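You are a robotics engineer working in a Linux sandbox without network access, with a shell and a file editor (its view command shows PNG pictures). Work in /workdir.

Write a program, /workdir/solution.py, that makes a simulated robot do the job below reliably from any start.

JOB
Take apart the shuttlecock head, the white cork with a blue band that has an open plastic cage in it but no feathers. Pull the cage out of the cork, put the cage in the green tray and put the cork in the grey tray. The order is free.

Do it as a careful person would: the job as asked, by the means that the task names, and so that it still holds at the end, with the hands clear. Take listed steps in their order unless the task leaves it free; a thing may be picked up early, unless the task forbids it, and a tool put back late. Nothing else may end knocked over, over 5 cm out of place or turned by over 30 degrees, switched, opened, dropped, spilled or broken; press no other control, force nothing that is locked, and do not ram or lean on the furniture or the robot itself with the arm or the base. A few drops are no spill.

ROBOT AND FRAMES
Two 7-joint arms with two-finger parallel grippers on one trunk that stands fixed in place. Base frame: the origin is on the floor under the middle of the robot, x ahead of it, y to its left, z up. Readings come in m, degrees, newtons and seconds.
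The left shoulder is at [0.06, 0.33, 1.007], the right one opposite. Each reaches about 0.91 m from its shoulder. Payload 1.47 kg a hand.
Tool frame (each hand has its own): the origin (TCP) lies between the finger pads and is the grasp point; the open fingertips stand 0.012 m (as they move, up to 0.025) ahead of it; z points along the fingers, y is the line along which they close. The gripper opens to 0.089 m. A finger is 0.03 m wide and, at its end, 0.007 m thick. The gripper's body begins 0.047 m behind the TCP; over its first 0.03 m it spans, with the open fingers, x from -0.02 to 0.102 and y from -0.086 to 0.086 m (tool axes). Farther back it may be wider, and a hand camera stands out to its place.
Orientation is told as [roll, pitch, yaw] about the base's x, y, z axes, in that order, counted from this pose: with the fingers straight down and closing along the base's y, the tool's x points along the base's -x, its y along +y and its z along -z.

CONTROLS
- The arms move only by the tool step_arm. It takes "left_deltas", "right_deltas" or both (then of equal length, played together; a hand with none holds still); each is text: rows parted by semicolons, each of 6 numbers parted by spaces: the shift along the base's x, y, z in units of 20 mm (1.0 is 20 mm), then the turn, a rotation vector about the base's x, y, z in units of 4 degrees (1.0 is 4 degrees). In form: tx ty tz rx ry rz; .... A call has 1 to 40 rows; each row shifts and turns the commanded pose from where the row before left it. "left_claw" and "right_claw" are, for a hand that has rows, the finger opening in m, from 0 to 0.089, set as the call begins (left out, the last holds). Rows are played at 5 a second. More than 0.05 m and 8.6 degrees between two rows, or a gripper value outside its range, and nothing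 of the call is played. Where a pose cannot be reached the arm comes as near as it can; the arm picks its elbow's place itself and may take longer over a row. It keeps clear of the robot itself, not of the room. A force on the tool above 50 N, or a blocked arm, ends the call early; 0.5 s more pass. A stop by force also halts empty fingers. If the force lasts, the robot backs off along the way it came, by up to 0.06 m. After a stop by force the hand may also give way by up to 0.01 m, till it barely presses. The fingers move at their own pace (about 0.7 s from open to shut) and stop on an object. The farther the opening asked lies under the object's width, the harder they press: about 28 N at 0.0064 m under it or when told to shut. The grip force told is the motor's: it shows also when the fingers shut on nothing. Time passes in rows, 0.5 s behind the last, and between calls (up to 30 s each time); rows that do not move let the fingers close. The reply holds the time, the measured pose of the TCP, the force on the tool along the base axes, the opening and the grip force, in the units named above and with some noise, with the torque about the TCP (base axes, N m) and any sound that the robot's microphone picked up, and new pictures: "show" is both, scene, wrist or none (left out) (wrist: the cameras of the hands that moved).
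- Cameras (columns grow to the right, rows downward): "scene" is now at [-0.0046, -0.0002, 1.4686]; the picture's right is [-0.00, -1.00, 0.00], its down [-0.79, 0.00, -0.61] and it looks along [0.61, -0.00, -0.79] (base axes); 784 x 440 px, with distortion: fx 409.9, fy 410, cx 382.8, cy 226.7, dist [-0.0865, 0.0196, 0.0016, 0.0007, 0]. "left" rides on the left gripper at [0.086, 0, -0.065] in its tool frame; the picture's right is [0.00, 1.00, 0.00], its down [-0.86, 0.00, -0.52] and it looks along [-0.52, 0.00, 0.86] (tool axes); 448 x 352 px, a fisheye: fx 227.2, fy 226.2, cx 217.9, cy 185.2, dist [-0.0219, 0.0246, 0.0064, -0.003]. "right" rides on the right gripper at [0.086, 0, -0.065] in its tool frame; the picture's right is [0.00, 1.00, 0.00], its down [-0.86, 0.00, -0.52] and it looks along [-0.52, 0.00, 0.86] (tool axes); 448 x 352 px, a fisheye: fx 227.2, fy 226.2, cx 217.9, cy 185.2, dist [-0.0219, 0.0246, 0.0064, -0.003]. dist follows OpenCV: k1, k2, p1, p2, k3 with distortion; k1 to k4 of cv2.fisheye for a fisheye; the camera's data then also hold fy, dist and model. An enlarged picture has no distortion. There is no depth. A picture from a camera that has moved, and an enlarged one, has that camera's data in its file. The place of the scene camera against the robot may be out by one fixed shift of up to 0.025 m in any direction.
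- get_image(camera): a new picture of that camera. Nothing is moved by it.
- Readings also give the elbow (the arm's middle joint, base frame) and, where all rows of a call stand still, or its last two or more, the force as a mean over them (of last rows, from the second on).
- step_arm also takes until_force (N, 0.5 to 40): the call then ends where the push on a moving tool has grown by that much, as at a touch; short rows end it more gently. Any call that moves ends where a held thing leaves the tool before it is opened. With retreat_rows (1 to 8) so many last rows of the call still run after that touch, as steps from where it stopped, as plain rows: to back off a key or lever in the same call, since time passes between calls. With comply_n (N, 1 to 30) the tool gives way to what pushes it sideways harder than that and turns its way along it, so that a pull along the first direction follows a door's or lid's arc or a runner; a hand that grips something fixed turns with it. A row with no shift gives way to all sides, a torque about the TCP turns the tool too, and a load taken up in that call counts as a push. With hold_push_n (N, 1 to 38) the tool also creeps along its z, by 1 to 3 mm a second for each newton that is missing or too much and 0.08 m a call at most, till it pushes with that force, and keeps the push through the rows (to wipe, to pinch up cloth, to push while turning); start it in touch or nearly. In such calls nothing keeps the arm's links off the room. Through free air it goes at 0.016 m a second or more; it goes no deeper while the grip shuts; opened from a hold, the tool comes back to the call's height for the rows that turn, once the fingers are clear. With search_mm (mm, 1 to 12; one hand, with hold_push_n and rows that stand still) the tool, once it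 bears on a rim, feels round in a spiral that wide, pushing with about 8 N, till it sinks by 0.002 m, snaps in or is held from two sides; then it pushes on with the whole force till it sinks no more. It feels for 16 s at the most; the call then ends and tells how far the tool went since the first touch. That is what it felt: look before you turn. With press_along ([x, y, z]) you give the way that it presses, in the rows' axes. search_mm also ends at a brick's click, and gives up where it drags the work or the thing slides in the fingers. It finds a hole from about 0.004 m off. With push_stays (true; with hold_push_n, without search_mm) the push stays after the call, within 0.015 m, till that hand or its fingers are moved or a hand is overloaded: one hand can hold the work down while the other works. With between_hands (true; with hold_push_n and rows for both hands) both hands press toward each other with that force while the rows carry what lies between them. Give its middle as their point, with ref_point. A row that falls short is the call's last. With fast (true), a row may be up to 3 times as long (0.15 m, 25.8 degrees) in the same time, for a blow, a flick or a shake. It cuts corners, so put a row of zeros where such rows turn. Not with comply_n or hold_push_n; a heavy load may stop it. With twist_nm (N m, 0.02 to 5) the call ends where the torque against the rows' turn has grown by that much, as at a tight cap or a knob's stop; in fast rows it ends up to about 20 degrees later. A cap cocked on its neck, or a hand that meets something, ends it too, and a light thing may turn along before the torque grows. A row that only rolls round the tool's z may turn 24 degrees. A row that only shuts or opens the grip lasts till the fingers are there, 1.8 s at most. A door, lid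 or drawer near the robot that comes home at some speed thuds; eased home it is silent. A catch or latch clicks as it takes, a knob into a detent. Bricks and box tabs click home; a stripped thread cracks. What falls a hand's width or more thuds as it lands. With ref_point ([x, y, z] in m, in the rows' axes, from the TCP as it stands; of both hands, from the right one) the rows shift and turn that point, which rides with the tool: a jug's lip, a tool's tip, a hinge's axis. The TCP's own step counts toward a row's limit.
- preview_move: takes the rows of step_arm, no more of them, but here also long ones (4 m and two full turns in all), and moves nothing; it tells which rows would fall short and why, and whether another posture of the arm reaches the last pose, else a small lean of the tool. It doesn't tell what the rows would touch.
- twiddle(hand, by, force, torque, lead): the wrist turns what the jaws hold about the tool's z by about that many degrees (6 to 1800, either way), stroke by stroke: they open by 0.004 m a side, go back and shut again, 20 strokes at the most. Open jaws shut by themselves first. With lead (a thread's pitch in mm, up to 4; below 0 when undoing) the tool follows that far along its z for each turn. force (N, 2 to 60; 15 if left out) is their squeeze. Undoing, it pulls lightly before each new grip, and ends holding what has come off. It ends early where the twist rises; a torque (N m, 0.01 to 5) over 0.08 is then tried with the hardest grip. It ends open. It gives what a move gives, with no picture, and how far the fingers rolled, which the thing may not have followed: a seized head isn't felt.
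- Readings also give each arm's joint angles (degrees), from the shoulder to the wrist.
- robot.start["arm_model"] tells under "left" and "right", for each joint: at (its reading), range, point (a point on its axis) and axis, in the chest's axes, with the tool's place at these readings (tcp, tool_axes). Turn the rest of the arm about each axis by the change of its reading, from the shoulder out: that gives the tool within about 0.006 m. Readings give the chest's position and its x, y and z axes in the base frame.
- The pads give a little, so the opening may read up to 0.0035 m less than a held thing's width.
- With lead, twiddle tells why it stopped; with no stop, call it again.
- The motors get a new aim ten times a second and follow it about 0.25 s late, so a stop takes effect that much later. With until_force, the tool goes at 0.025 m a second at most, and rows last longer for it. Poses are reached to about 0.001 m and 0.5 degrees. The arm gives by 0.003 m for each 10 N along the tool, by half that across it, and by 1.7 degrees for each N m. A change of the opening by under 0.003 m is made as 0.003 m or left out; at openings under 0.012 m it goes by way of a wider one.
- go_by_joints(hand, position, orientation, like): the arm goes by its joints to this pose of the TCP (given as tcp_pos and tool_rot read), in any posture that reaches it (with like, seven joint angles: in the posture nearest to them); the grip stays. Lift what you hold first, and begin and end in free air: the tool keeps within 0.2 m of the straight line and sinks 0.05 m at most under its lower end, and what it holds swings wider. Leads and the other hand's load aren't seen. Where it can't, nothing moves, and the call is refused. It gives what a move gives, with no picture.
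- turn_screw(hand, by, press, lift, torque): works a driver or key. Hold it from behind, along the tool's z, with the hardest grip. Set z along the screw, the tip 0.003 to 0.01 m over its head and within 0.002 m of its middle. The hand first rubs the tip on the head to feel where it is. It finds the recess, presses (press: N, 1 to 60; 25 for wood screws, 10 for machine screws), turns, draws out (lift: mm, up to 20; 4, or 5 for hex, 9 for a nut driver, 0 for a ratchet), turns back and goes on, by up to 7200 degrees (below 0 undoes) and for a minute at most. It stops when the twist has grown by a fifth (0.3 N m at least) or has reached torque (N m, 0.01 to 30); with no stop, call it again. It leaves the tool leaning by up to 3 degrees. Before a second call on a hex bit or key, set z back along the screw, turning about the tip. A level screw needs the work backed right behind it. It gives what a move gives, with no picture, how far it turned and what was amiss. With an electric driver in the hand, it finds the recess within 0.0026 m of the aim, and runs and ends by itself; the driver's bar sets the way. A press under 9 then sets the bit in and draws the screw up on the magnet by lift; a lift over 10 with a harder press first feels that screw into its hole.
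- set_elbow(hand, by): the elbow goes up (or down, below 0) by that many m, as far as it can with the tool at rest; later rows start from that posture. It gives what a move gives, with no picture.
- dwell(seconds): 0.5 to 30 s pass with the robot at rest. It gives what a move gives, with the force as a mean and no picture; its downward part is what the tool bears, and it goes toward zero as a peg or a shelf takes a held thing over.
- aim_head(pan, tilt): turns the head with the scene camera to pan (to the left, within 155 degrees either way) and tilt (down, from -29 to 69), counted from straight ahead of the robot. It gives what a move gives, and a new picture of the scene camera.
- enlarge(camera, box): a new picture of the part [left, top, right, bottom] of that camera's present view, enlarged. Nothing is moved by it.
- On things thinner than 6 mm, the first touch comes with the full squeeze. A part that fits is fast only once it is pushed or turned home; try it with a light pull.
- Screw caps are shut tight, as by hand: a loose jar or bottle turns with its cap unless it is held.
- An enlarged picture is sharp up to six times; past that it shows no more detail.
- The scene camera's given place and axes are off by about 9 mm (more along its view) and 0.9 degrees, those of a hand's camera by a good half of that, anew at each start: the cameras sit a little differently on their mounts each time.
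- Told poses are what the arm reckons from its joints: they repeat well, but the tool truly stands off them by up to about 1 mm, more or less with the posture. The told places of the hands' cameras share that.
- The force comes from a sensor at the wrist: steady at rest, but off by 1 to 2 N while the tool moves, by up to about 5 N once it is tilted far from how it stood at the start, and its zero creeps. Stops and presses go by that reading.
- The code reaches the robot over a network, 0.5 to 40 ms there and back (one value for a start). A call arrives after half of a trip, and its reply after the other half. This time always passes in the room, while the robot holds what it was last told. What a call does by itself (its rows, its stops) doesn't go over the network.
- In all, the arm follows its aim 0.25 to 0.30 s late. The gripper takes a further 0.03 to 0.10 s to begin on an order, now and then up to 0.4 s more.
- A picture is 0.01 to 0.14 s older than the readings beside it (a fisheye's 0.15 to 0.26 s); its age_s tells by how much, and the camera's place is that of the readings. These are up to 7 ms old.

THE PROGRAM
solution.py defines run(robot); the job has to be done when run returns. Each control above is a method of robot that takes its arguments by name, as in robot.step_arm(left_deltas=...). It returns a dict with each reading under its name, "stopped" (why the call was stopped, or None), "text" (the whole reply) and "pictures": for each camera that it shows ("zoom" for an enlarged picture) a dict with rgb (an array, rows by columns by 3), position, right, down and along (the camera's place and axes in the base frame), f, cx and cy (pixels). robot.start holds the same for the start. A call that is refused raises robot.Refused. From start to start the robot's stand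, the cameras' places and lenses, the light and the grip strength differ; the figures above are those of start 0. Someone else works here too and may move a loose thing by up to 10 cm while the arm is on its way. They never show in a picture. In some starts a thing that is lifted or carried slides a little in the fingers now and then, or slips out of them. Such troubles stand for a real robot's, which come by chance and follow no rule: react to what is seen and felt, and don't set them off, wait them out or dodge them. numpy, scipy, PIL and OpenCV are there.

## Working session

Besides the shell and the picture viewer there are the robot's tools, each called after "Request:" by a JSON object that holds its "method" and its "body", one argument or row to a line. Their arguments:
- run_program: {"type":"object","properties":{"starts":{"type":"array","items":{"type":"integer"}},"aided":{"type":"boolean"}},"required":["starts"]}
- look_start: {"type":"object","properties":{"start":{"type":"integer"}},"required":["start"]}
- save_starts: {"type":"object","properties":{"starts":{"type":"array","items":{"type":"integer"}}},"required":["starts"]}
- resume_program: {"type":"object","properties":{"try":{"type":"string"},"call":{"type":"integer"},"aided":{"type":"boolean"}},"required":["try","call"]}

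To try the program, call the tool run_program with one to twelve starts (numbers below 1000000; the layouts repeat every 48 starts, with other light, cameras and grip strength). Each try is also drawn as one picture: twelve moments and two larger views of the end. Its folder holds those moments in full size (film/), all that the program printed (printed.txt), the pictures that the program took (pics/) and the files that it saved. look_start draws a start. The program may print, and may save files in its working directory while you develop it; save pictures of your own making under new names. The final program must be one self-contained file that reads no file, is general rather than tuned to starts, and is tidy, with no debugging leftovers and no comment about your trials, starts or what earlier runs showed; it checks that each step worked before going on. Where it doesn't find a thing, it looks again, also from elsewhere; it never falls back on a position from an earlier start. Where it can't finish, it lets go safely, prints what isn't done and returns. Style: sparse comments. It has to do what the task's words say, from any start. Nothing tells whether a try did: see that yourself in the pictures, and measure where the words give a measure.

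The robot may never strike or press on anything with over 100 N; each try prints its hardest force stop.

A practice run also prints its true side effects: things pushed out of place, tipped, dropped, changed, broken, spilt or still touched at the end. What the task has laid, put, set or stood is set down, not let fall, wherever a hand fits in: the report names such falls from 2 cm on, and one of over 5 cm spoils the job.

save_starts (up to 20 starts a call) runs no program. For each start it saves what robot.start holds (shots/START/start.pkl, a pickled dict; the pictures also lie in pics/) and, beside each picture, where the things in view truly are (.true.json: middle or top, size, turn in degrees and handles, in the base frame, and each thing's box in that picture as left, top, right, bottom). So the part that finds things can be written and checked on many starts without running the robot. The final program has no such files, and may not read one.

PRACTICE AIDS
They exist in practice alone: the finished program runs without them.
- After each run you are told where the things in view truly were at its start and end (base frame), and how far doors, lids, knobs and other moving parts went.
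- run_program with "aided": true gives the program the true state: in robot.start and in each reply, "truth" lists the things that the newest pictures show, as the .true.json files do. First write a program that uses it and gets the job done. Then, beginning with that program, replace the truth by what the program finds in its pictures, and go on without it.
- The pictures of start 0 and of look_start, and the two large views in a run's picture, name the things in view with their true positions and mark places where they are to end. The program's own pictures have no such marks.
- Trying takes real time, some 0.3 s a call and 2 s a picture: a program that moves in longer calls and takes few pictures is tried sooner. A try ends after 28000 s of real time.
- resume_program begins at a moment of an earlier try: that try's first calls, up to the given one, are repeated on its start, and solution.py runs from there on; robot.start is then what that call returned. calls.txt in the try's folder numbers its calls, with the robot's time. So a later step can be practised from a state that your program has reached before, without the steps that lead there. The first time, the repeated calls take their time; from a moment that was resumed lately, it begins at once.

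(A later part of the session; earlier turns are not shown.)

Request:
{"method": "run_program", "body": {
  "starts": [101,102,103]
}}

```text
start 101: the program ran to its end; ended at 122 s after 68 calls; force stops 0; side effects: none; picture: runs/008_start101/film.png
truly, at the start (base frame, m): head cork middle [0.773, -0.039, 0.763], turned 84.0 degrees; stalk frame middle [0.776, -0.013, 0.766], turned 84.0 degrees; frames tray middle [0.62, 0.13, 0.767], turned -90.0 degrees; corks tray middle [0.64, -0.25, 0.765], turned -90.0 degrees; blue-banded cork middle [0.622, -0.211, 0.765], turned 70.0 degrees; blue-banded cork middle [0.657, -0.213, 0.765], turned -70.0 degrees; blue-banded cork middle [0.653, -0.246, 0.765], turned -55.0 degrees; blue-banded cork middle [0.649, -0.279, 0.765], turned -40.0 degrees; stalk frame middle [0.625, 0.175, 0.774], turned -90.0 degrees; clear tape roll middle [0.777, -0.202, 0.757], turned -90.0 degrees
truly, at the end (base frame, m): head cork middle [0.615, -0.273, 0.766], turned -1.0 degrees; stalk frame middle [0.612, 0.093, 0.769], turned -140.0 degrees; frames tray middle [0.62, 0.13, 0.767], turned -90.0 degrees; corks tray middle [0.64, -0.25, 0.765], turned -90.0 degrees; feather middle [0.652, 0.391, 0.752], turned 178.0 degrees; feather middle [0.65, 0.375, 0.752], turned 167.0 degrees; feather middle [0.657, 0.35, 0.762], turned 153.0 degrees; feather middle [0.683, 0.376, 0.755], turned 176.0 degrees; feather middle [0.675, 0.354, 0.761], turned 178.0 degrees; feather middle [0.669, 0.332, 0.767], turned 157.0 degrees; feather middle [0.644, 0.346, 0.752], turned -174.0 degrees; feather middle [0.708, 0.391, 0.753], turned 142.0 degrees; feather middle [0.684, 0.343, 0.764], turned -154.0 degrees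; feather middle [0.669, 0.314, 0.768], turned 175.0 degrees; feather middle [0.647, 0.326, 0.753], turned -168.0 degrees; feather middle [0.641, 0.325, 0.761], turned -122.0 degrees
Done.

start 102: the program ran to its end; ended at 126 s after 68 calls; force stops 0; side effects: none; picture: runs/008_start102/film.png
truly, at the start (base frame, m): head cork middle [0.723, 0.011, 0.763], turned 84.0 degrees; stalk frame middle [0.726, 0.037, 0.766], turned 84.0 degrees; frames tray middle [0.57, 0.18, 0.767], turned -90.0 degrees; corks tray middle [0.59, -0.2, 0.765], turned -90.0 degrees; blue-banded cork middle [0.572, -0.161, 0.765], turned 70.0 degrees; blue-banded cork middle [0.599, -0.229, 0.765], turned -40.0 degrees; blue-banded cork middle [0.603, -0.196, 0.765], turned -55.0 degrees; blue-banded cork middle [0.607, -0.163, 0.765], turned -70.0 degrees; stalk frame middle [0.575, 0.225, 0.774], turned -90.0 degrees; clear tape roll middle [0.727, -0.152, 0.757], turned -90.0 degrees
truly, at the end (base frame, m): head cork middle [0.565, -0.226, 0.766], turned 0.0 degrees; stalk frame middle [0.566, 0.147, 0.769], turned -160.0 degrees; frames tray middle [0.57, 0.18, 0.767], turned -90.0 degrees; corks tray middle [0.59, -0.2, 0.765], turned -90.0 degrees; feather middle [0.607, 0.4, 0.762], turned 153.0 degrees; feather middle [0.633, 0.426, 0.755], turned 176.0 degrees; feather middle [0.619, 0.382, 0.767], turned 157.0 degrees; feather middle [0.625, 0.404, 0.761], turned 178.0 degrees; feather middle [0.602, 0.441, 0.752], turned 178.0 degrees; feather middle [0.6, 0.425, 0.752], turned 167.0 degrees; feather middle [0.619, 0.364, 0.768], turned 175.0 degrees; feather middle [0.658, 0.441, 0.753], turned 142.0 degrees; feather middle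 [0.643, 0.365, 0.769], turned -175.0 degrees; feather middle [0.594, 0.396, 0.752], turned -174.0 degrees; feather middle [0.623, 0.355, 0.762], turned 126.0 degrees; feather middle [0.591, 0.375, 0.761], turned -122.0 degrees
Done.

start 103: the program ran to its end; ended at 166 s after 87 calls; force stops 0; side effects: none; picture: runs/008_start103/film.png
truly, at the start (base frame, m): head cork middle [0.823, 0.011, 0.763], turned 84.0 degrees; stalk frame middle [0.826, 0.037, 0.766], turned 84.0 degrees; frames tray middle [0.67, 0.18, 0.767], turned -90.0 degrees; corks tray middle [0.69, -0.2, 0.765], turned -90.0 degrees; stalk frame middle [0.675, 0.225, 0.774], turned -90.0 degrees; feather middle [0.717, 0.33, 0.761], turned -140.0 degrees; feather middle [0.71, 0.333, 0.752], turned -170.0 degrees; feather middle [0.691, 0.375, 0.761], turned -122.0 degrees; feather middle [0.719, 0.364, 0.768], turned 175.0 degrees; feather middle [0.694, 0.396, 0.752], turned -174.0 degrees; feather middle [0.719, 0.382, 0.767], turned 157.0 degrees; blue-banded cork middle [0.672, -0.161, 0.765], turned 70.0 degrees; feather middle [0.707, 0.4, 0.762], turned 153.0 degrees
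truly, at the end (base frame, m): head cork middle [0.666, -0.222, 0.767], turned 0.0 degrees; stalk frame middle [0.663, 0.145, 0.769], turned -132.0 degrees; frames tray middle [0.67, 0.18, 0.767], turned -90.0 degrees; corks tray middle [0.69, -0.2, 0.765], turned -90.0 degrees; feather middle [0.7, 0.425, 0.752], turned 167.0 degrees; feather middle [0.702, 0.441, 0.752], turned 178.0 degrees; feather middle [0.707, 0.4, 0.762], turned 153.0 degrees; feather middle [0.694, 0.396, 0.752], turned -174.0 degrees; feather middle [0.719, 0.382, 0.767], turned 157.0 degrees; feather middle [0.691, 0.375, 0.761], turned -122.0 degrees; feather middle [0.725, 0.404, 0.761], turned 178.0 degrees; feather middle [0.697, 0.376, 0.753], turned -168.0 degrees; feather middle [0.719, 0.364, 0.768], turned 175.0 degrees; feather middle [0.733, 0.426, 0.755], turned 176.0 degrees; feather middle [0.743, 0.365, 0.769], turned -175.0 degrees; feather middle [0.712, 0.35, 0.752], turned -172.0 degrees
Done.
```

```bash
cd /workdir && ls && ls dev runs && cat dev/build.sh && cat dev/p1.py
```

```text
dev
pics
runs
shots
solution.py
start0
tab.py
dev:
base0.py
build.sh
data.py
ev1.py
ev2.py
ev3.py
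ev4.py
ev5.py
ev6.py
kin.py
mont.py
p1.py
p2.py
p3.py
t1.py
t2.py
v.py
wrap.py

runs:
002_start1
005_start3
006_start1
007_start15
007_start17
007_start2
007_start33
007_start4
007_start9
008_start101
008_start102
008_start103
cd /workdir/dev; cat p1.py p2.py p3.py > v.py; cat v.py "$@" > ../solution.py; python3 -c "import sys; sys.path.insert(0,'..'); import solution"
"""Pull the cage out of a shuttlecock's cork and put each part into its tray."""
import itertools
from dataclasses import dataclass
from typing import NamedTuple

import cv2
import numpy as np
from scipy import ndimage
from scipy.optimize import least_squares
from scipy.spatial import cKDTree
from scipy.spatial.transform import Rotation

UP = np.array([0.0, 0.0, 1.0])
FINGERS_DOWN = np.diag([-1.0, 1.0, -1.0])
FINGER_HALF_WIDTH, FINGER_THICKNESS = 0.015, 0.007
WRIST_BEHIND, WRIST_ASIDE = 0.247, 0.076
EASY_STRETCH, FULL_STRETCH = 0.615, 0.644  # shoulder to wrist
REST_OPENING = 0.055

# Places on the head's axis count from the centre of the cork's dome toward the cage.
CORK_RADIUS, CORK_FACE = 0.013, 0.010
BAND_AT, BAND_HALF_WIDTH = 0.0072, 0.002
HUB_RADIUS = 0.0115
RING_RADIUS, RING_START, RING_END = 0.0195, 0.041, 0.045
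PROFILE = {  # (place on the axis, radius)
    "cork": [(-CORK_RADIUS * np.cos(a), CORK_RADIUS * np.sin(a))
             for a in np.radians(range(0, 91, 15))] + [(CORK_FACE, CORK_RADIUS)],
    "cage": [(0.005, 0.005), (CORK_FACE, HUB_RADIUS), (RING_START, RING_RADIUS),
             (RING_END, RING_RADIUS)],
}
PROFILE["head"] = PROFILE["cork"] + PROFILE["cage"]
RESTING_SLOPES = {  # (slope of the axis, play) in degrees, the usual one first
    "head": [(9, 0)],
    "cork": [(20, 45), (-90, 0)],
    "cage": [(14, 0), (90, 0), (-90, 0)],
}

TRAY_WALL, TRAY_FLOOR, TRAY_CORNER = 0.0033, 0.004, 0.010
USUAL_TABLE_HEIGHT = 0.74  # where the measuring of it begins
CARRY_HEIGHT = 0.042
PULL_TILT = 62.0
TOUCH_FORCE = 3.5


class Grip(NamedTuple):
    turn: float  # of the tool's azimuth against the part's
    at: float
    width: float
    cost: float


PULLING_GRIP = Grip(0, -0.0014, 0.026, 0.5)  # leaves the cage free for the other hand
GRIPS = {
    "head": [Grip(90, 0.016, 0.058, 0), Grip(-90, 0.016, 0.058, 0), PULLING_GRIP,
             Grip(180, 0.043, 0.039, 1)],
    "cork": [Grip(0, 0.002, 0.026, 0), Grip(180, 0.002, 0.026, 0),
             Grip(90, 0.001, 0.028, 2), Grip(-90, 0.001, 0.028, 2)],
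    "cage": [Grip(0, 0.043, 0.039, 0), Grip(180, 0.043, 0.039, 0),
             Grip(90, 0.026, 0.041, 2), Grip(-90, 0.026, 0.041, 2)],
}


class Setback(Exception):
    """A step did not work; the job goes on from the state that it left."""


def unit(v):
    return v / np.maximum(np.linalg.norm(v, axis=-1, keepdims=True), 1e-9)


def direction(azimuth, slope=0.0):
    az, up = np.broadcast_arrays(np.radians(azimuth), np.radians(slope))
    return np.stack([np.cos(az) * np.cos(up), np.sin(az) * np.cos(up), np.sin(up)], -1)


def azimuth_of(v):
    return float(np.degrees(np.arctan2(v[1], v[0])))


def slope_of(v):
    return float(np.degrees(np.arctan2(v[2], np.hypot(v[0], v[1]))))


def wrap(angle):
    return (angle + 180.0) % 360.0 - 180.0


def flat_distance(a, b):
    return np.linalg.norm(np.asarray(a)[..., :2] - np.asarray(b)[..., :2], axis=-1)


def tool_axes(azimuth, tilt):
    """Fingers leaning from straight down toward the azimuth, closing level, camera on top."""
    x, z = direction(azimuth, tilt), direction(azimuth, tilt - 90.0)
    return np.stack([x, np.cross(z, x), z], -1)


def lean_of(axes):
    """The azimuth and tilt that tool_axes takes."""
    return np.degrees([np.arctan2(axes[0, 1], -axes[1, 1]), np.arctan2(axes[2, 0], -axes[2, 2])])


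def tip_ahead(opening):
    """How far the fingertips, which swing on links, stand ahead of the TCP."""
    return np.sqrt(0.055 ** 2 - (opening / 2 - 0.009) ** 2) - 0.030


def finger_points(opening):
    """Points on one finger, its back and its links, in tool axes."""
    half, tip = opening / 2, tip_ahead(opening)
    boxes = [(FINGER_HALF_WIDTH, FINGER_THICKNESS, tip - 0.038, tip),
             (0.010, 0.013, tip - 0.045, tip - 0.007),
             (0.016, 0.042, -0.075, tip - 0.055)]
    return np.array([point for width, thickness, back, front in boxes
                     for point in itertools.product(np.linspace(-width, width, 5),
                                                    (half, half + thickness),
                                                    np.linspace(back, front, 6))])


def gripper_points(opening):
    finger = finger_points(opening)
    return np.concatenate([finger, finger * [1, -1, 1]])


class Part(NamedTuple):
    kind: str
    origin: np.ndarray
    axis: np.ndarray

    def seen_from(self, place, axes):
        return Part(self.kind, (self.origin - place) @ axes, self.axis @ axes)

    def carried_by(self, place, axes):
        return Part(self.kind, place + axes @ self.origin, axes @ self.axis)

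    def surface(self, margin=0.0):
        across = np.linalg.svd(self.axis[None])[2][1:]
        circle = direction(np.arange(0, 360, 30))[:, :2] @ across
        return np.concatenate([self.origin + at * self.axis + (radius + margin) * circle
                               for at, radius in PROFILE[self.kind]])


def resting_height(kind, slope):
    """The height of a part's origin over what it lies on."""
    at, radius = np.array(PROFILE[kind]).T
    slope = np.radians(slope)[..., None]
    return (radius * np.cos(slope) - at * np.sin(slope)).max(-1)


def maximise(score, guess, span, rounds=6, first=600):
    """Narrowing random search about the best few; score rates many rows of parameters at once."""
    rng = np.random.default_rng(0)
    leaders, span = np.array([guess], float), np.array(span, float)
    for step, count in enumerate([first] + [500] * (rounds - 1)):
        trials = leaders[np.arange(count) % len(leaders)]
        trials[len(leaders):] += span * rng.uniform(-1, 1, (count - len(leaders), len(span)))
        values = np.concatenate([score(part) for part in np.array_split(trials, count // 500)])
        leaders = trials[np.argsort(-values)[:max(2, 24 >> step)]]
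        span = span * min(0.6, 3.0 / count ** (1 / np.count_nonzero(span)) if step == 0 else 1)
    return leaders[0], float(values.max())


def sample(image, pixels, outside=0.0):
    return ndimage.map_coordinates(image, [pixels[..., 1], pixels[..., 0]], order=1, cval=outside)


class View:
    """An enlarged picture as a pinhole camera in the base frame."""

    def __init__(self, picture, place, axes):
        self.rgb = np.float32(picture["rgb"])
        self.grey = self.rgb.mean(2)
        self.place, self.axes = place, axes
        self.f, self.centre = picture["f"], np.array([picture["cx"], picture["cy"]])
        self.visible = np.ones(self.grey.shape, np.float32)

    def project(self, points):
        local = (points - self.place) @ self.axes
        return self.f * local[..., :2] / np.maximum(local[..., 2:], 1e-3) + self.centre

    def rays(self, pixels):
        flat = (np.asarray(pixels) - self.centre) / self.f
        return unit(flat @ self.axes[:, :2].T + self.axes[:, 2])

    def on_level(self, pixels, height):
        rays = self.rays(pixels)
        return self.place + rays * (height - self.place[2]) / np.minimum(rays[..., 2:], -0.01)

    def pixels_per_metre(self, point):
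        return self.f / max((point - self.place) @ self.axes[:, 2], 0.02)

    def hide(self, points):
        hull = cv2.convexHull(np.int32(np.clip(self.project(points), -5000, 5000)))
        cv2.fillConvexPoly(self.visible, hull, 0.0)

    def blueness(self):
        red, _, blue = cv2.split(cv2.GaussianBlur(self.rgb, (0, 0), 0.7))
        return (blue - red) / (blue + red + 12.0)


def camera_axes(picture):
    return np.stack([picture["right"], picture["down"], picture["along"]], -1)


def finger_shift(view, tcp, axes, opening):
    """Where the dark fingers seem to be against where they are (tool axes), and the contrast."""
    half, tip = opening / 2, tip_ahead(opening)
    outer = half + FINGER_THICKNESS
    edges = [  # the outline of one finger: from, to, outward
        ([-0.0142, half, tip - 0.025], [-0.0142, half, tip - 0.005], [-0.4, -0.9, 0]),
        ([-0.010, half, tip - 0.0008], [0.010, half, tip - 0.0008], [0, -0.9, 0.4]),
        ([0.0145, half + 0.003, tip - 0.0005], [0.0145, outer - 0.001, tip - 0.0005], [0.8, 0, 0.6]),
        ([0.015, outer, tip - 0.012], [0.015, outer, tip - 0.004], [0.4, 0.9, 0]),
    ]
    points = np.concatenate([np.linspace(a, b, 8) for a, b, _ in edges])
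    outward = np.repeat([edge[2] for edge in edges], 8, axis=0)
    points, outward = (np.concatenate([v, v * [1, -1, 1]]) for v in (points, outward))
    light = cv2.GaussianBlur(np.minimum(view.grey / np.percentile(view.grey, 60), 1.2), (0, 0), 1.0)

    def contrast(shifts, gap):
        at = points + shifts[:, None]
        outside, inside = (sample(light, view.project(tcp + (at + side * outward) @ axes.T), 0.5)
                           for side in (gap, -gap))
        return (outside - inside).mean(1)

    shift, _ = maximise(lambda s: contrast(s, 0.002), np.zeros(3), [0.018] * 3, 2, 8000)
    shift, _ = maximise(lambda s: contrast(s, 0.0008), shift, [0.005] * 3, 3, 2000)
    return maximise(lambda s: contrast(s, 0.0004), shift, [0.0015] * 3)


def fit_band(view, pose_of, guess, spread):
    """Match the blue band to the picture; pose_of turns parameters into its middle and axis.

    Gives the parameters and the overlap of the seen and the drawn band.
    """
    middle, _ = pose_of(guess)
    scale = view.pixels_per_metre(middle)
    steps = np.linspace(-0.024, 0.024, 97) * scale
    pixels = view.project(middle) + np.stack(np.meshgrid(steps, steps), -1).reshape(-1, 2)
    pixels = pixels[sample(view.visible, pixels) > 0.5]
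    blue = sample(view.blueness(), pixels)
    if np.count_nonzero(blue > 0.25) < 20:
        return guess, 0.0
    low, high = np.median(blue), np.percentile(blue[blue > 0.25], 70)
    seen = np.clip((blue - low) / max(high - low, 0.1) * 1.8 - 0.25, 0, 1)
    rays = view.rays(pixels)

    def drawn(parameters, blur):
        centre, axis = pose_of(parameters)
        eye = view.place - centre
        eye_along, ray_along = eye @ axis, rays @ axis
        eye_across, ray_across = eye - eye_along * axis, rays - np.outer(ray_along, axis)
        slant = np.linalg.norm(ray_across, axis=1) + 1e-6
        nearest = -(ray_across @ eye_across) / slant ** 2
        miss = np.linalg.norm(eye_across + nearest[:, None] * ray_across, axis=1)
        hit = nearest - np.sqrt(np.maximum(CORK_RADIUS ** 2 - miss ** 2, 0)) / slant
        inside = np.minimum(CORK_RADIUS - miss,
                            (BAND_HALF_WIDTH - abs(eye_along + hit * ray_along)) * slant)
        return 0.5 + 0.5 * np.tanh(inside / blur)

    guess, spread = np.asarray(guess, float), np.asarray(spread, float)
    change = np.zeros(len(guess))
    for blur in (0.0012, max(0.0002, 0.7 / scale)):
        change = least_squares(
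            lambda c: np.concatenate([drawn(guess + c * spread, blur) - seen, c]),
            change, max_nfev=25, xtol=1e-4, ftol=1e-4).x
    band = drawn(guess + change * spread, blur)
    return guess + change * spread, np.minimum(band, seen).sum() / np.maximum(band, seen).sum()
```

```bash
cd /workdir && cat dev/p2.py
```

```text
class Edges:
    """Maps, one for each direction, of how clearly an edge runs through each pixel."""

    DIRECTIONS = 12

    def __init__(self, view, near, detail=0.0005):
        self.view = view
        self.zoom = min(2.0, 1 / detail / view.pixels_per_metre(near))
        logs = np.log(cv2.resize(view.rgb, None, fx=self.zoom, fy=self.zoom,
                                 interpolation=cv2.INTER_AREA if self.zoom < 1 else cv2.INTER_LINEAR) + 10.0)
        channels = (logs.mean(2), logs[..., 2] - logs[..., 1])
        row, column = np.mgrid[-8:9, -8:9]
        strength = []
        for angle in np.arange(self.DIRECTIONS) * np.pi / self.DIRECTIONS:
            along = column * np.cos(angle) + row * np.sin(angle)
            across = row * np.cos(angle) - column * np.sin(angle)
            kernel = across * np.exp(-along ** 2 / 24.0 - across ** 2 / 1.6)
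            strength.append([abs(cv2.filter2D(c, -1, 2 * kernel / abs(kernel).sum()))
                             for c in channels])
        strength = np.array(strength)
        grain = np.median(strength[..., ::3, ::3], axis=(0, 2, 3))[:, None, None]
        strength = (strength / (0.012 + 4 * grain)).max(1)
        strength = np.maximum(strength - np.roll(strength, self.DIRECTIONS // 2, 0), 0) ** 2
        sharp = strength / (1 + (strength + cv2.dilate(strength.max(0), np.ones((3, 3)))) / 2)
        self.maps = np.maximum(sharp, 0.85 * ndimage.maximum_filter(sharp, (1, 3, 3)))
        self.maps = np.maximum(self.maps, 0.6 * ndimage.maximum_filter(sharp, (1, 7, 7)))
        blue = view.blueness()
        self.blue = cv2.GaussianBlur(np.clip((blue - np.median(blue) - 0.1) / 0.3, 0, 1), (0, 0),
                                     0.001 * view.pixels_per_metre(near))

    def along(self, curves):
        """The mean clearness along curves (..., curve, point, xyz); unseen stretches count little."""
        pixels = self.view.project(curves)
        step = np.diff(pixels, axis=-2)
        pixels = pixels[..., :-1, :] + step / 2
        turn = np.arctan2(step[..., 1], step[..., 0]) * self.DIRECTIONS / np.pi
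        limit = np.array(self.maps.shape[:0:-1]) - 1
        cell = np.int32(np.clip((pixels + 0.5) * self.zoom, 0, limit))
        values = self.maps[np.int32(np.round(turn)) % self.DIRECTIONS, cell[..., 1], cell[..., 0]]
        return np.where(sample(self.view.visible, pixels) > 0.5, values, 0.2).mean((-1, -2))

    def _frames(self, origins, axes):
        origins, axes = origins[:, None, None], axes[:, None, None]
        sight = unit(origins - self.view.place)
        return origins, axes, sight, unit(np.cross(axes, sight))

    def cage(self, origins, axes):
        """How well a cage's ring and ribs show at each pose, with no feathers behind the ring."""
        origins, axes, _, side = self._frames(origins, axes)
        angle = np.linspace(0, 2 * np.pi, 21)[:, None]
        circle = np.cos(angle) * side + np.sin(angle) * np.cross(axes, side)

        def ring(at, radius):
            return self.along(origins + at * axes + radius * circle)

        def ribs(start, end, shares):
            at = np.linspace(start, end, 7)[:, None]
            radius = HUB_RADIUS + (at - CORK_FACE) * 0.21
            return self.along(origins + at * axes + np.array(shares)[:, None, None] * radius * side)

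        rim = (ring(RING_START, RING_RADIUS - 0.0004) + ring(RING_END, RING_RADIUS - 0.0004)) / 2
        beyond = ribs(RING_END + 0.016, RING_END + 0.028, [-1, -0.5, 0, 0.5, 1])
        around = ribs(CORK_FACE + 0.008, RING_START, [-1.5, 1.5])
        left, inner, right = (ribs(CORK_FACE + 0.002, RING_START, shares)
                              for shares in ([-1], np.linspace(-0.75, 0.75, 7), [1]))
        return (rim ** 2 * left * inner * right) ** 0.2 - (beyond + around) / 2

    def cork(self, origins, axes):
        """How well a cork's dome and the near rim of its face show at each pose."""
        origins, axes, sight, side = self._frames(origins, axes)
        angle = np.linspace(0, np.pi, 13)[:, None]
        across, out = CORK_RADIUS * np.cos(angle) * side, CORK_RADIUS * np.sin(angle)
        dome = self.along(origins + across + out * np.cross(side, sight))
        rim = self.along(origins + CORK_FACE * axes + across + out * np.cross(axes, side))
        return 0.7 * dome + 0.3 * rim

    def ball(self, origins):
        """How well the round outline of a cork seen from above shows at each place."""
        origins, _, sight, side = self._frames(origins, direction([0.0]))
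        angle = np.linspace(0, 2 * np.pi, 25)[:, None]
        circle = np.cos(angle) * side + np.sin(angle) * np.cross(side, sight)
        return self.along(origins + CORK_RADIUS * circle)

    def band(self, origins, axes):
        """How much of the near half of the band's middle line is blue at each pose."""
        origins, axes, _, side = self._frames(origins, axes)
        angle = np.linspace(0.3, np.pi - 0.3, 11)[:, None]
        arc = np.cos(angle) * side + np.sin(angle) * np.cross(axes, side)
        pixels = self.view.project(origins + BAND_AT * axes + CORK_RADIUS * arc)
        return sample(self.blue, pixels).mean((-1, -2))


def patches(view, mask, level, smallest, longest):
    """The places of the patches in a mask, limited by their area (m2) and diagonal (m)."""
    _, _, stats, centres = cv2.connectedComponentsWithStats(np.uint8(mask & (view.visible > 0.5)))
    spots = []
    for (_, _, width, height, area), centre in zip(stats[1:], centres[1:]):
        spot = view.on_level(centre, level + 0.018)
        scale = view.pixels_per_metre(spot)
        if area / scale ** 2 > smallest and 0.01 < np.hypot(width, height) / scale < longest:
            spots.append(spot)
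    return spots


def blue_spots(view, level):
    blue = view.blueness()
    return patches(view, blue > np.median(blue) + 0.25, level, 12e-6, 0.055)


def busy_spots(view, level, earlier=None):
    """Places with many edges, leaving out the edges of an earlier picture of the same view."""
    middle = view.on_level(np.array(view.grey.shape[::-1]) / 2, level)
    scale = view.pixels_per_metre(middle)
    edges = Edges(view, middle, 0.0007).maps.max(0) > 0.5
    if earlier is not None:
        edges &= ndimage.maximum_filter(Edges(earlier, middle, 0.0007).maps.max(0), 3) < 0.5
    edges = cv2.resize(np.float32(edges), view.grey.shape[::-1]) * view.visible
    density = cv2.GaussianBlur(edges, (0, 0), 0.012 * scale)
    peaks = (density == ndimage.maximum_filter(density, int(0.04 * scale))) & (density > 0.15)
    return list(view.on_level(np.argwhere(peaks)[:, ::-1], level + 0.018))


def fit_part(view, kind, spot, level, depth=0.0):
    """A part of this kind resting near the spot: (clearness, part), or None if there is none.

    The level that it rests on may be off by depth.
    """
    edges = Edges(view, spot)
    sight = (spot - view.place) / (spot - view.place)[2]
    anchor, span = (0.027, 0.018) if kind == "cage" else (BAND_AT, 0.012)

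    def poses(trials):
        axes = direction(trials[:, 3], trials[:, 4])
        origins = spot + trials[:, :3] - anchor * axes
        origins[:, 2] = level + resting_height(kind, trials[:, 4])
        return origins + trials[:, 2:3] * sight, axes

    def score(trials):
        origins, axes = poses(trials)
        cage = 0 if kind == "cork" else edges.cage(origins, axes)
        cork = 0 if kind == "cage" else edges.cork(origins, axes) + edges.band(origins, axes)
        return cage + cork / 2

    fits = []
    for slope, play in RESTING_SLOPES[kind]:
        best, _ = maximise(score, [0, 0, 0, 0, slope], [span, span, 0, 180, play], 4, 8000)
        fits.append(maximise(score, best, [0.003, 0.003, depth, 8, play / 4], 8, 2000))
    best, clearness = max(fits, key=lambda fit: fit[1])
    if kind != "cork" and edges.cage(*poses(best[None]))[0] < 0.3:
        return None
    if kind != "cage":
        def band_pose(parameters):
            (origin,), (axis,) = poses(parameters[None])
            return origin + BAND_AT * axis, axis

        spread = [0.002, 0.002, 0, 5, 5] if kind == "cork" else [0.002, 0.002, 0, 0.3, 0]
        best, overlap = fit_band(view, band_pose, best, spread)
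        if overlap < 0.5:
            return None
    (origin,), (axis,) = poses(best[None])
    return clearness, Part(kind, origin, axis)


def other_things(view, level, part):
    """Points of the things around a part that differ in colour from the table."""
    view.hide(part.surface(0.005))
    logs = np.log(cv2.GaussianBlur(view.rgb, (0, 0), 2.0) + 10.0)
    logs -= np.median(logs, axis=(0, 1))
    mask = ((np.ptp(logs, axis=2) > 0.08) | (logs.mean(2) < -1.0)) & (view.visible > 0.5)
    mask = ndimage.binary_opening(mask, iterations=3)
    return view.on_level(np.argwhere(mask[::4, ::4])[:, ::-1] * 4, level + CORK_RADIUS)


@dataclass
class Tray:
    colour: str
    takes: str
    half: np.ndarray
    height: float
    middle: np.ndarray = None  # of its foot
    turn: float = 0.0
    contents: tuple = ()
    count_before: int = None
    served: bool = False

    @property
    def axes(self):
        return direction([self.turn, self.turn + 90])

    def inset(self, points):
        """How far points lie inside the tray's outer wall; below zero outside it."""
        over = abs((points - self.middle) @ self.axes.T) - self.half + TRAY_CORNER
        return (TRAY_CORNER - np.linalg.norm(np.maximum(over, 0), axis=-1)
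                - np.minimum(over.max(-1), 0))

    def wall_gap(self, points):
        beside = abs(self.inset(points) - TRAY_WALL / 2) - TRAY_WALL / 2
        above = points[..., 2] - self.middle[2] - self.height
        return np.where(above > 0, np.hypot(np.maximum(beside, 0), above), beside)

    def room(self, points):
        """How far points over the tray's floor are from its wall and from what is in it."""
        inset = self.inset(points) - TRAY_WALL
        below_rim = points[..., 2] < self.middle[2] + self.height
        gap = np.where(below_rim, inset, self.wall_gap(points)) - 0.001
        radius, shoulder = (CORK_RADIUS, 0.011) if self.takes == "cork" else (0.027, 0.025)
        for centre in self.contents:
            above = np.maximum(points[..., 2] - self.middle[2] - TRAY_FLOOR - shoulder, 0)
            gap = np.minimum(gap, np.hypot(flat_distance(points, centre), above) - radius)
        return gap

    def spot(self, view, near, span):
        """How much the likeliest place of the tray stands out by its colour, and that place."""
        logs = np.log(cv2.GaussianBlur(view.rgb, (0, 0), 1.0) + 10.0)
        logs -= np.median(logs, axis=(0, 1))
        if self.colour == "green":
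            likeness = 3.0 * (logs[..., 1] - logs[..., ::2].max(2))
        else:
            likeness = -1.5 * logs.max(2) - 8.0 * np.maximum(np.ptp(logs, axis=2) - 0.25, 0)
        likeness = np.clip(likeness, 0, 1) * view.visible
        outward = np.array([[1, 0], [0, 1], [-1, 0], [0, -1]])[:, None]
        border = (outward + np.linspace(-0.7, 0.7, 6)[:, None] * outward[..., ::-1]) * self.half

        def contrast(trials):
            axes = direction(trials[:, 3, None, None] + [0, 90])
            inside, outside = (
                sample(likeness, view.project(trials[:, None, None, :3] + ring @ axes), 0.3).mean(-1)
                for ring in (border - 0.008 * outward, border + 0.025 * outward))
            return ((inside - outside).mean(1) + (inside - outside).min(1)) / 2

        guess = np.append(near + self.height / 2 * UP, 0)
        best, value = maximise(contrast, guess, [span, span, 0, 90], 4, 30000)
        return value, best[:3] - self.height / 2 * UP

    def fit(self, view, near, turn_span, depth=0.0):
        """Take the tray's place from its rim in the picture; tells whether that showed clearly."""
        corner = direction(np.arange(4)[:, None] * 90 + np.linspace(0, 90, 4))[..., :2]
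        centres = np.sign(corner[:, 1:2]) * (self.half - TRAY_CORNER)
        rims = []
        for radius in (TRAY_CORNER - 0.0008, TRAY_CORNER - TRAY_WALL):
            bends = centres + radius * corner
            sides = np.linspace(bends[:, -1], np.roll(bends[:, 0], -1, 0), 9, axis=1)[:, 1:-1]
            rims.append(np.concatenate([bends, sides], 1).reshape(-1, 2))
        sight = (near - view.place) / (near - view.place)[2]

        def middle(trials):
            return near + trials[..., :3] * [1, 1, 0] + trials[..., 2:3] * sight

        def score(edges):
            return lambda trials: edges.along(
                middle(trials)[:, None, None] + (self.height - TRAY_WALL / 2) * UP
                + np.array(rims) @ direction(trials[:, 3, None, None] + [0, 90]))

        best, _ = maximise(score(Edges(view, near, 0.002)), [0, 0, 0, self.turn],
                           [0.04, 0.04, depth, turn_span], 4, 16000)
        best, clearness = maximise(score(Edges(view, near, 0.0007)), best,
                                   [0.008, 0.008, depth, 6], 8, 6000)
        if clearness < 0.55:
            return False
        self.middle, self.turn = middle(best), best[3]
        return True

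    def read_contents(self, view):
        """Take the places of the pale things in the tray from a picture from above."""
        steps = [np.arange(-half, half, 0.001) for half in self.half + 0.01]
        grid = self.middle + 0.016 * UP + np.stack(np.meshgrid(*steps), -1) @ self.axes
        pixels = view.project(grid)
        inside = ((self.inset(view.on_level(pixels, self.middle[2] + self.height)) > 0.005)
                  & (self.inset(grid) > TRAY_WALL) & (sample(view.visible, pixels) > 0.5))
        if inside.mean() < 0.2:
            raise Setback(f"the {self.colour} tray is hidden")
        smooth = cv2.GaussianBlur(view.rgb, (0, 0), 1.0)
        logs = np.log(np.stack([sample(c, pixels) for c in cv2.split(smooth)], -1) + 5.0)
        if self.colour == "green":
            green = logs[..., 1] - logs[..., ::2].mean(-1)
            pale = ndimage.binary_closing(inside & (green < 0.6 * np.median(green[inside])),
                                          iterations=7)
        else:
            logs -= np.percentile(logs[inside], 35, axis=0)
            bright = logs.max(-1) > max(0.6, 0.58 * np.percentile(logs.max(-1)[inside], 99))
            pale = inside & (bright | (np.ptp(logs, axis=-1) > 0.25))
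        radius = 12 if self.takes == "cork" else 17
        disc = np.float32(np.hypot(*np.mgrid[-radius:radius + 1, -radius:radius + 1]) <= radius)
        found = []
        while True:
            filled = cv2.filter2D(np.float32(pale), -1, disc / disc.sum())
            filled = cv2.GaussianBlur(filled, (0, 0), 1.5)
            if filled.max() < 0.42:
                break
            found.append(grid.reshape(-1, 3)[filled.argmax()])
            pale &= flat_distance(grid, found[-1]) > 0.0013 * radius
        if self.takes == "cork":
            ball = Edges(view, self.middle).ball
            found = [maximise(ball, centre - 0.002 * UP, [0.006, 0.006, 0])[0] for centre in found]
        self.contents = tuple(found)
```

```bash
cd /workdir && sed -n 1,330p dev/p3.py
```

```text
class Pose(NamedTuple):
    tcp: np.ndarray
    azimuth: float
    tilt: float

    @property
    def axes(self):
        return tool_axes(self.azimuth, self.tilt)

    def shifted(self, by):
        return self._replace(tcp=self.tcp + by)


class Hand:
    """One arm: its newest readings, the pose it was sent to and what it holds."""

    def __init__(self, name, readings):
        self.name, self.readings = name, readings
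        self.side = 1 if name == "left" else -1
        self.shoulder = np.add(readings["chest position"], readings["arm_model"][name]["point"][0])
        self.aim = tcp, axes = self.frame
        self.lens = readings["pictures"][name]
        self.eye, self.eye_axes = (self.lens["position"] - tcp) @ axes, axes.T @ camera_axes(self.lens)
        self.eye_error = np.zeros(3)
        self.load = None  # in tool axes
        self.load_width = 0.0

    @property
    def frame(self):
        turn = Rotation.from_euler("xyz", self.readings[f"{self.name}_tool_rot"], degrees=True)
        return np.array(self.readings[f"{self.name}_tcp_pos"]), turn.as_matrix() @ FINGERS_DOWN

    @property
    def pose(self):
        return Pose(self.aim[0], *lean_of(self.aim[1]))

    @property
    def opening(self):
        return self.readings[f"{self.name}_gripper_width"]

    @property
    def force(self):
        return np.array(self.readings[f"{self.name}_force"])

    def extent(self):
        """Points on the fingers and on what they hold, in tool axes."""
        points = gripper_points(self.opening)
        return np.concatenate([points, self.load.surface()]) if self.load else points

    def depth_below(self, pose):
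        return -(self.extent() @ pose.axes[2]).min()

    def stretch(self, tcp, axes):
        """How far from the shoulder the wrist has to be."""
        along = axes[..., 2]
        back = self.shoulder - tcp + WRIST_BEHIND * along
        aside = np.linalg.norm(np.cross(back, along), axis=-1)
        return np.hypot((back * along).sum(-1), aside - WRIST_ASIDE)

    def effort(self, pose):
        """Small for an easy pose, infinite for one that is out of reach."""
        stretch = self.stretch(pose.tcp, pose.axes)
        twist = abs(pose.azimuth - azimuth_of(pose.tcp - self.shoulder))
        if stretch > FULL_STRETCH or twist > 135 - 0.8 * pose.tilt:
            return np.inf
        return max(stretch - EASY_STRETCH, 0) / 0.01 + (twist / 90) ** 2


class Rig:
    """The robot's controls in terms of poses and views."""

    def __init__(self, robot):
        self.robot = robot
        self.readings = dict(robot.start)
        self.hands = [Hand(name, self.readings) for name in ("right", "left")]
        self.scene = robot.start["pictures"]["scene"]
        self.scene_error = np.zeros(3)
        self.popped = False

    def call(self, control, **arguments):
        reply = getattr(self.robot, control)(**arguments)
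        self.readings.update(reply)
        self.popped |= "pop" in str(reply.get("heard", ""))
        emptied = [hand for hand in self.hands if hand.load and hand.opening < 0.6 * hand.load_width]
        lost = [hand.load.kind for hand in emptied]
        for hand in emptied:
            hand.load = None
        if lost or reply["stopped"] or control == "go_by_joints":
            for hand in self.hands:
                hand.aim = hand.frame
        if lost:
            raise Setback(f"the {' and the '.join(lost)} slipped out of the fingers")
        return reply

    def move(self, hand, goal, step=0.02, guard=None, loaded=False):
        """Go in a straight line; tells whether a force of guard newtons ended the move early."""
        start = hand.pose
        count = 1 + int(max(np.linalg.norm(goal.tcp - start.tcp) / step,
                            np.hypot(goal.azimuth - start.azimuth, goal.tilt - start.tilt) / 7))
        rows, (tcp, axes) = [], hand.aim
        for share in np.linspace(0, 1, count + 1)[1:]:
            pose = Pose(*(a + share * (b - a) for a, b in zip(start, goal)))
            turn = Rotation.from_matrix(pose.axes @ axes.T).as_rotvec(degrees=True)
            rows.append(" ".join(f"{v:.5f}" for v in (*(pose.tcp - tcp) / 0.02, *turn / 4)))
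            tcp, axes = pose.tcp, pose.axes
        rows += ["0 0 0 0 0 0"] * 2
        for first in range(0, len(rows), 40):
            arguments = {f"{hand.name}_deltas": ";".join(rows[first:first + 40])}
            if guard:
                arguments["until_force"] = guard
            stopped = self.call("step_arm", **arguments)["stopped"]
            if stopped:
                self.call("dwell", seconds=0.7)
                hand.aim = hand.frame
                if guard and "force" in stopped:
                    return True
                raise Setback(stopped)
        hand.aim = tcp, axes
        if not loaded and np.linalg.norm(hand.frame[0] - tcp) > 0.004:
            hand.aim = hand.frame
            if np.linalg.norm(hand.aim[0] - tcp) > 0.012:
                raise Setback(f"the {hand.name} hand did not reach its goal")
        return False

    def settle(self, hand, goal):
        """Make up for what the hand stands off its goal."""
        if np.linalg.norm(hand.frame[0] - goal.tcp) > 0.001:
            hand.aim = hand.frame
            self.move(hand, goal, step=0.002)

    def set_opening(self, hand, opening):
        self.call("step_arm", **{f"{hand.name}_deltas": ";".join(["0 0 0 0 0 0"] * 3),
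                                 f"{hand.name}_claw": float(min(opening, 0.088))})

    def grip(self, hand, part, width):
        self.set_opening(hand, 0.0)
        if not -0.006 < hand.opening - width < 0.006:
            self.set_opening(hand, width + 0.022)
            raise Setback(f"the {hand.name} hand missed the {part.kind}")
        hand.load, hand.load_width = part.seen_from(*hand.frame), hand.opening

    def release(self, hand, by):
        hand.load = None
        self.set_opening(hand, hand.opening + by)

    def aim_head(self, pan, tilt):
        self.scene = self.call("aim_head", pan=pan, tilt=tilt)["pictures"]["scene"]

    def look(self, hand, target, radius, see_load=False):
        """An enlarged view of the target by a hand's camera, or by the head's for no hand."""
        if hand:
            tcp, axes = hand.frame
            lens, eye, eye_axes = hand.lens, tcp + axes @ hand.eye, axes @ hand.eye_axes
            error = axes @ hand.eye_error
        else:
            lens, eye, eye_axes = self.scene, self.scene["position"], camera_axes(self.scene)
            error = self.scene_error
        local = (target - eye + error) @ eye_axes
        angle = np.arctan2(np.linalg.norm(local[:2]), local[2])
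        offset = unit(local[:2]) * (angle if hand else np.tan(angle)) * lens["f"]
        size = np.array(lens["rgb"].shape[1::-1])
        half = lens["f"] * np.arctan(radius / np.linalg.norm(local)) * (1 if hand else size / size[1])
        half = np.minimum(half, size / 2)
        middle = np.clip(offset + [lens["cx"], lens["cy"]], half, size - half)
        picture = self.call("enlarge", camera=hand.name if hand else "scene",
                            box=[int(v) for v in (*(middle - half), *(middle + half))])
        picture = picture["pictures"]["zoom"]
        view = View(picture, picture["position"] - error, camera_axes(picture))
        if hand and not see_load:
            for side in (1, -1):
                finger = finger_points(hand.opening - 0.002) * [1.1, side, 1] + [0, 0, 0.001]
                view.hide(tcp + finger[finger[:, 2] > -0.04] @ axes.T)
            if hand.load:
                view.hide(hand.load.carried_by(tcp, axes).surface(0.005))
        return view


def grasp_pose(part, grip, tilt, level):
    """The pose that takes the grip with the fingers' lowest corner just over the level."""
    azimuth = wrap(azimuth_of(part.axis) + grip.turn)
    axes = tool_axes(azimuth, tilt)
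    corner = part.origin + grip.at * part.axis
    corner = corner - FINGER_HALF_WIDTH * max(1 - tilt / 40, 0) * direction(azimuth)
    corner[2] = max(level + 0.0025, corner[2] - 0.017)
    return Pose(corner + axes @ [FINGER_HALF_WIDTH, 0, -tip_ahead(grip.width)], azimuth, tilt)


class Job:
    def __init__(self, robot):
        self.rig = Rig(robot)
        self.trays = [Tray("grey", "cork", np.array([0.040, 0.0625]), 0.030),
                      Tray("green", "cage", np.array([0.055, 0.075]), 0.035)]
        self.hand_for = {}
        self.table = USUAL_TABLE_HEIGHT
        self.table_estimates = []
        self.first_survey = None
        self.last_seen = {}
        self.failed_grips = []
        self.ready = self.apart = False

    # Getting about

    def travel(self, hand, goal, clearance=CARRY_HEIGHT):
        """Go to the goal with the fingers and their load clear of what is on the table."""
        def raised(pose):
            lack = self.table + clearance + hand.depth_below(pose) - pose.tcp[2]
            return pose.shifted(max(lack, 0) * UP)

        if raised(hand.pose).tcp[2] > hand.pose.tcp[2] + 0.003:
            self.rig.move(hand, raised(hand.pose), step=0.008)
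        self.rig.move(hand, raised(goal), step=0.015 if hand.load else 0.03)

    def lower(self, hand, goal, slow=0.012):
        """Go down to the goal, feeling the way; gives how far over it something was touched."""
        if hand.pose.tcp[2] > goal.tcp[2] + slow:
            if self.rig.move(hand, goal.shifted(slow * UP), 0.004, TOUCH_FORCE):
                return hand.pose.tcp[2] - goal.tcp[2]
        if self.rig.move(hand, goal, 0.0015, TOUCH_FORCE):
            return hand.pose.tcp[2] - goal.tcp[2]
        return None

    @staticmethod
    def rest_pose(hand):
        return Pose(hand.shoulder + [0.54, 0.12 * hand.side, -0.05], -10.0 * hand.side, 40.0)

    def park(self, *hands):
        for hand in hands:
            if np.linalg.norm(hand.pose.tcp - self.rest_pose(hand).tcp) > 0.01:
                self.travel(hand, self.rest_pose(hand), 0.06)
            if not hand.load and abs(hand.opening - REST_OPENING) > 0.004:
                self.rig.set_opening(hand, REST_OPENING)

    def other(self, hand):
        return next(h for h in self.rig.hands if h is not hand)

    # Seeing

    def prepare(self):
        for hand in self.rig.hands:
            rest = self.rest_pose(hand)
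            if abs(hand.pose.azimuth) > 120:
                angles = Rotation.from_matrix(rest.axes @ FINGERS_DOWN).as_euler("xyz", degrees=True)
                self.rig.call("go_by_joints", hand=hand.name, position=rest.tcp.tolist(),
                              orientation=angles.tolist(), like=[-30, 15, 30, 110, 0, 50, -20])
        self.park(*self.rig.hands)
        self.rig.aim_head(0, 45)
        for hand in self.rig.hands:
            self.calibrate(hand)
        self.first_survey = self.survey()
        for tray in self.trays:
            self.find_tray(tray, self.first_survey, depth=0.05)
        self.table = np.mean([tray.middle[2] for tray in self.trays])
        from_right = sorted(self.trays, key=lambda tray: tray.middle[1])
        self.hand_for = {tray.takes: hand for tray, hand in zip(from_right, self.rig.hands)}
        errors = []
        for tray in self.trays:
            errors.append(self.inspect(tray, 0.13, depth=0.035) - tray.middle)
            tray.count_before = len(tray.contents)
        for tray in self.trays:
            self.note_table(tray.middle[2])
        self.rig.scene_error += np.mean(errors, axis=0)
        self.ready = True

    def calibrate(self, hand):
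        """Find where the hand's camera truly sits from how it sees the fingers."""
        for _ in range(3):
            tcp, axes = hand.frame
            view = self.rig.look(hand, tcp + 0.012 * axes[:, 2], 0.055)
            shift, contrast = finger_shift(view, tcp, axes, hand.opening)
            if contrast > 0.3:
                hand.eye_error += shift
                return
            self.rig.move(hand, hand.pose.shifted([0.03, -0.08 * hand.side, 0]))
        raise Setback(f"the {hand.name} camera does not show its fingers")

    def note_table(self, height):
        self.table_estimates.append(height)
        self.table = np.mean(self.table_estimates)

    def level_at(self, point):
        return self.table + TRAY_FLOOR * any(tray.inset(point) > 0 for tray in self.trays)

    def within_reach(self, point):
        return min(np.linalg.norm(point - hand.shoulder) for hand in self.rig.hands) < 0.97

    def survey(self):
        self.park(*(hand for hand in self.rig.hands if not hand.load))
        return [self.rig.look(None, np.array([0.7, y, self.table]), 0.21) for y in (-0.2, 0.2)]

    def find_tray(self, tray, views, depth=0.0):
        spots = [tray.spot(view, view.on_level(np.array(view.grey.shape[::-1]) / 2, self.table), 0.25)
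                 for view in views]
        for value, near in sorted(spots, key=lambda spot: -spot[0]):
            if value > 0.25 and tray.fit(self.rig.look(None, near, 0.11), near, 90, depth):
                return
        raise Setback(f"the {tray.colour} tray was not found")

    def inspect(self, tray, height, depth=0.0):
        """Measure a tray and its contents from above; gives where it had been expected."""
        hand = self.hand_for[tray.takes]
        for _ in range(3):
            expected = tray.middle
            over = min((Pose(expected + [-0.01 - 0.001 * tilt, 0, height], azimuth, tilt)
                        for tilt in (0, 15, 30, 40) for azimuth in (0, -20 * hand.side)),
                       key=lambda pose: hand.effort(pose) + pose.tilt / 15 + abs(pose.azimuth) / 40)
            self.travel(hand, over, 0.048)
            view = self.rig.look(hand, expected + 0.02 * UP, 0.125)
            if not tray.fit(view, expected, 25, depth):
                self.travel(hand, over.shifted([-0.02, 0.22 * hand.side, 0.03]))
                self.find_tray(tray, self.survey(), depth)
            elif depth or flat_distance(tray.middle, expected) < 0.015:
                tray.read_contents(view)
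                return expected
        raise Setback(f"the {tray.colour} tray could not be measured")

    def recognise(self, view, kind, near, reach, depth=0.0):
        """The clearest part of this kind in the view, within reach of the given place."""
        spots = (busy_spots if kind == "cage" else blue_spots)(view, self.table)
        home = [tray for tray in self.trays if tray.takes == kind]
        spots = [spot for spot in spots if flat_distance(spot, near) < reach
                 and not any(tray.inset(spot) > 0 for tray in home)]
        fits = [fit_part(view, kind, spot, self.level_at(spot), depth)
                for spot in sorted(spots, key=lambda spot: flat_distance(spot, near))[:4]]
        return max(filter(None, fits), key=lambda fit: fit[0], default=(0, None))[1]

    def find(self, kind):
        """Search the table with the head's camera, then with the hands'; gives part and view."""
        last = self.last_seen.pop(kind, None)
```

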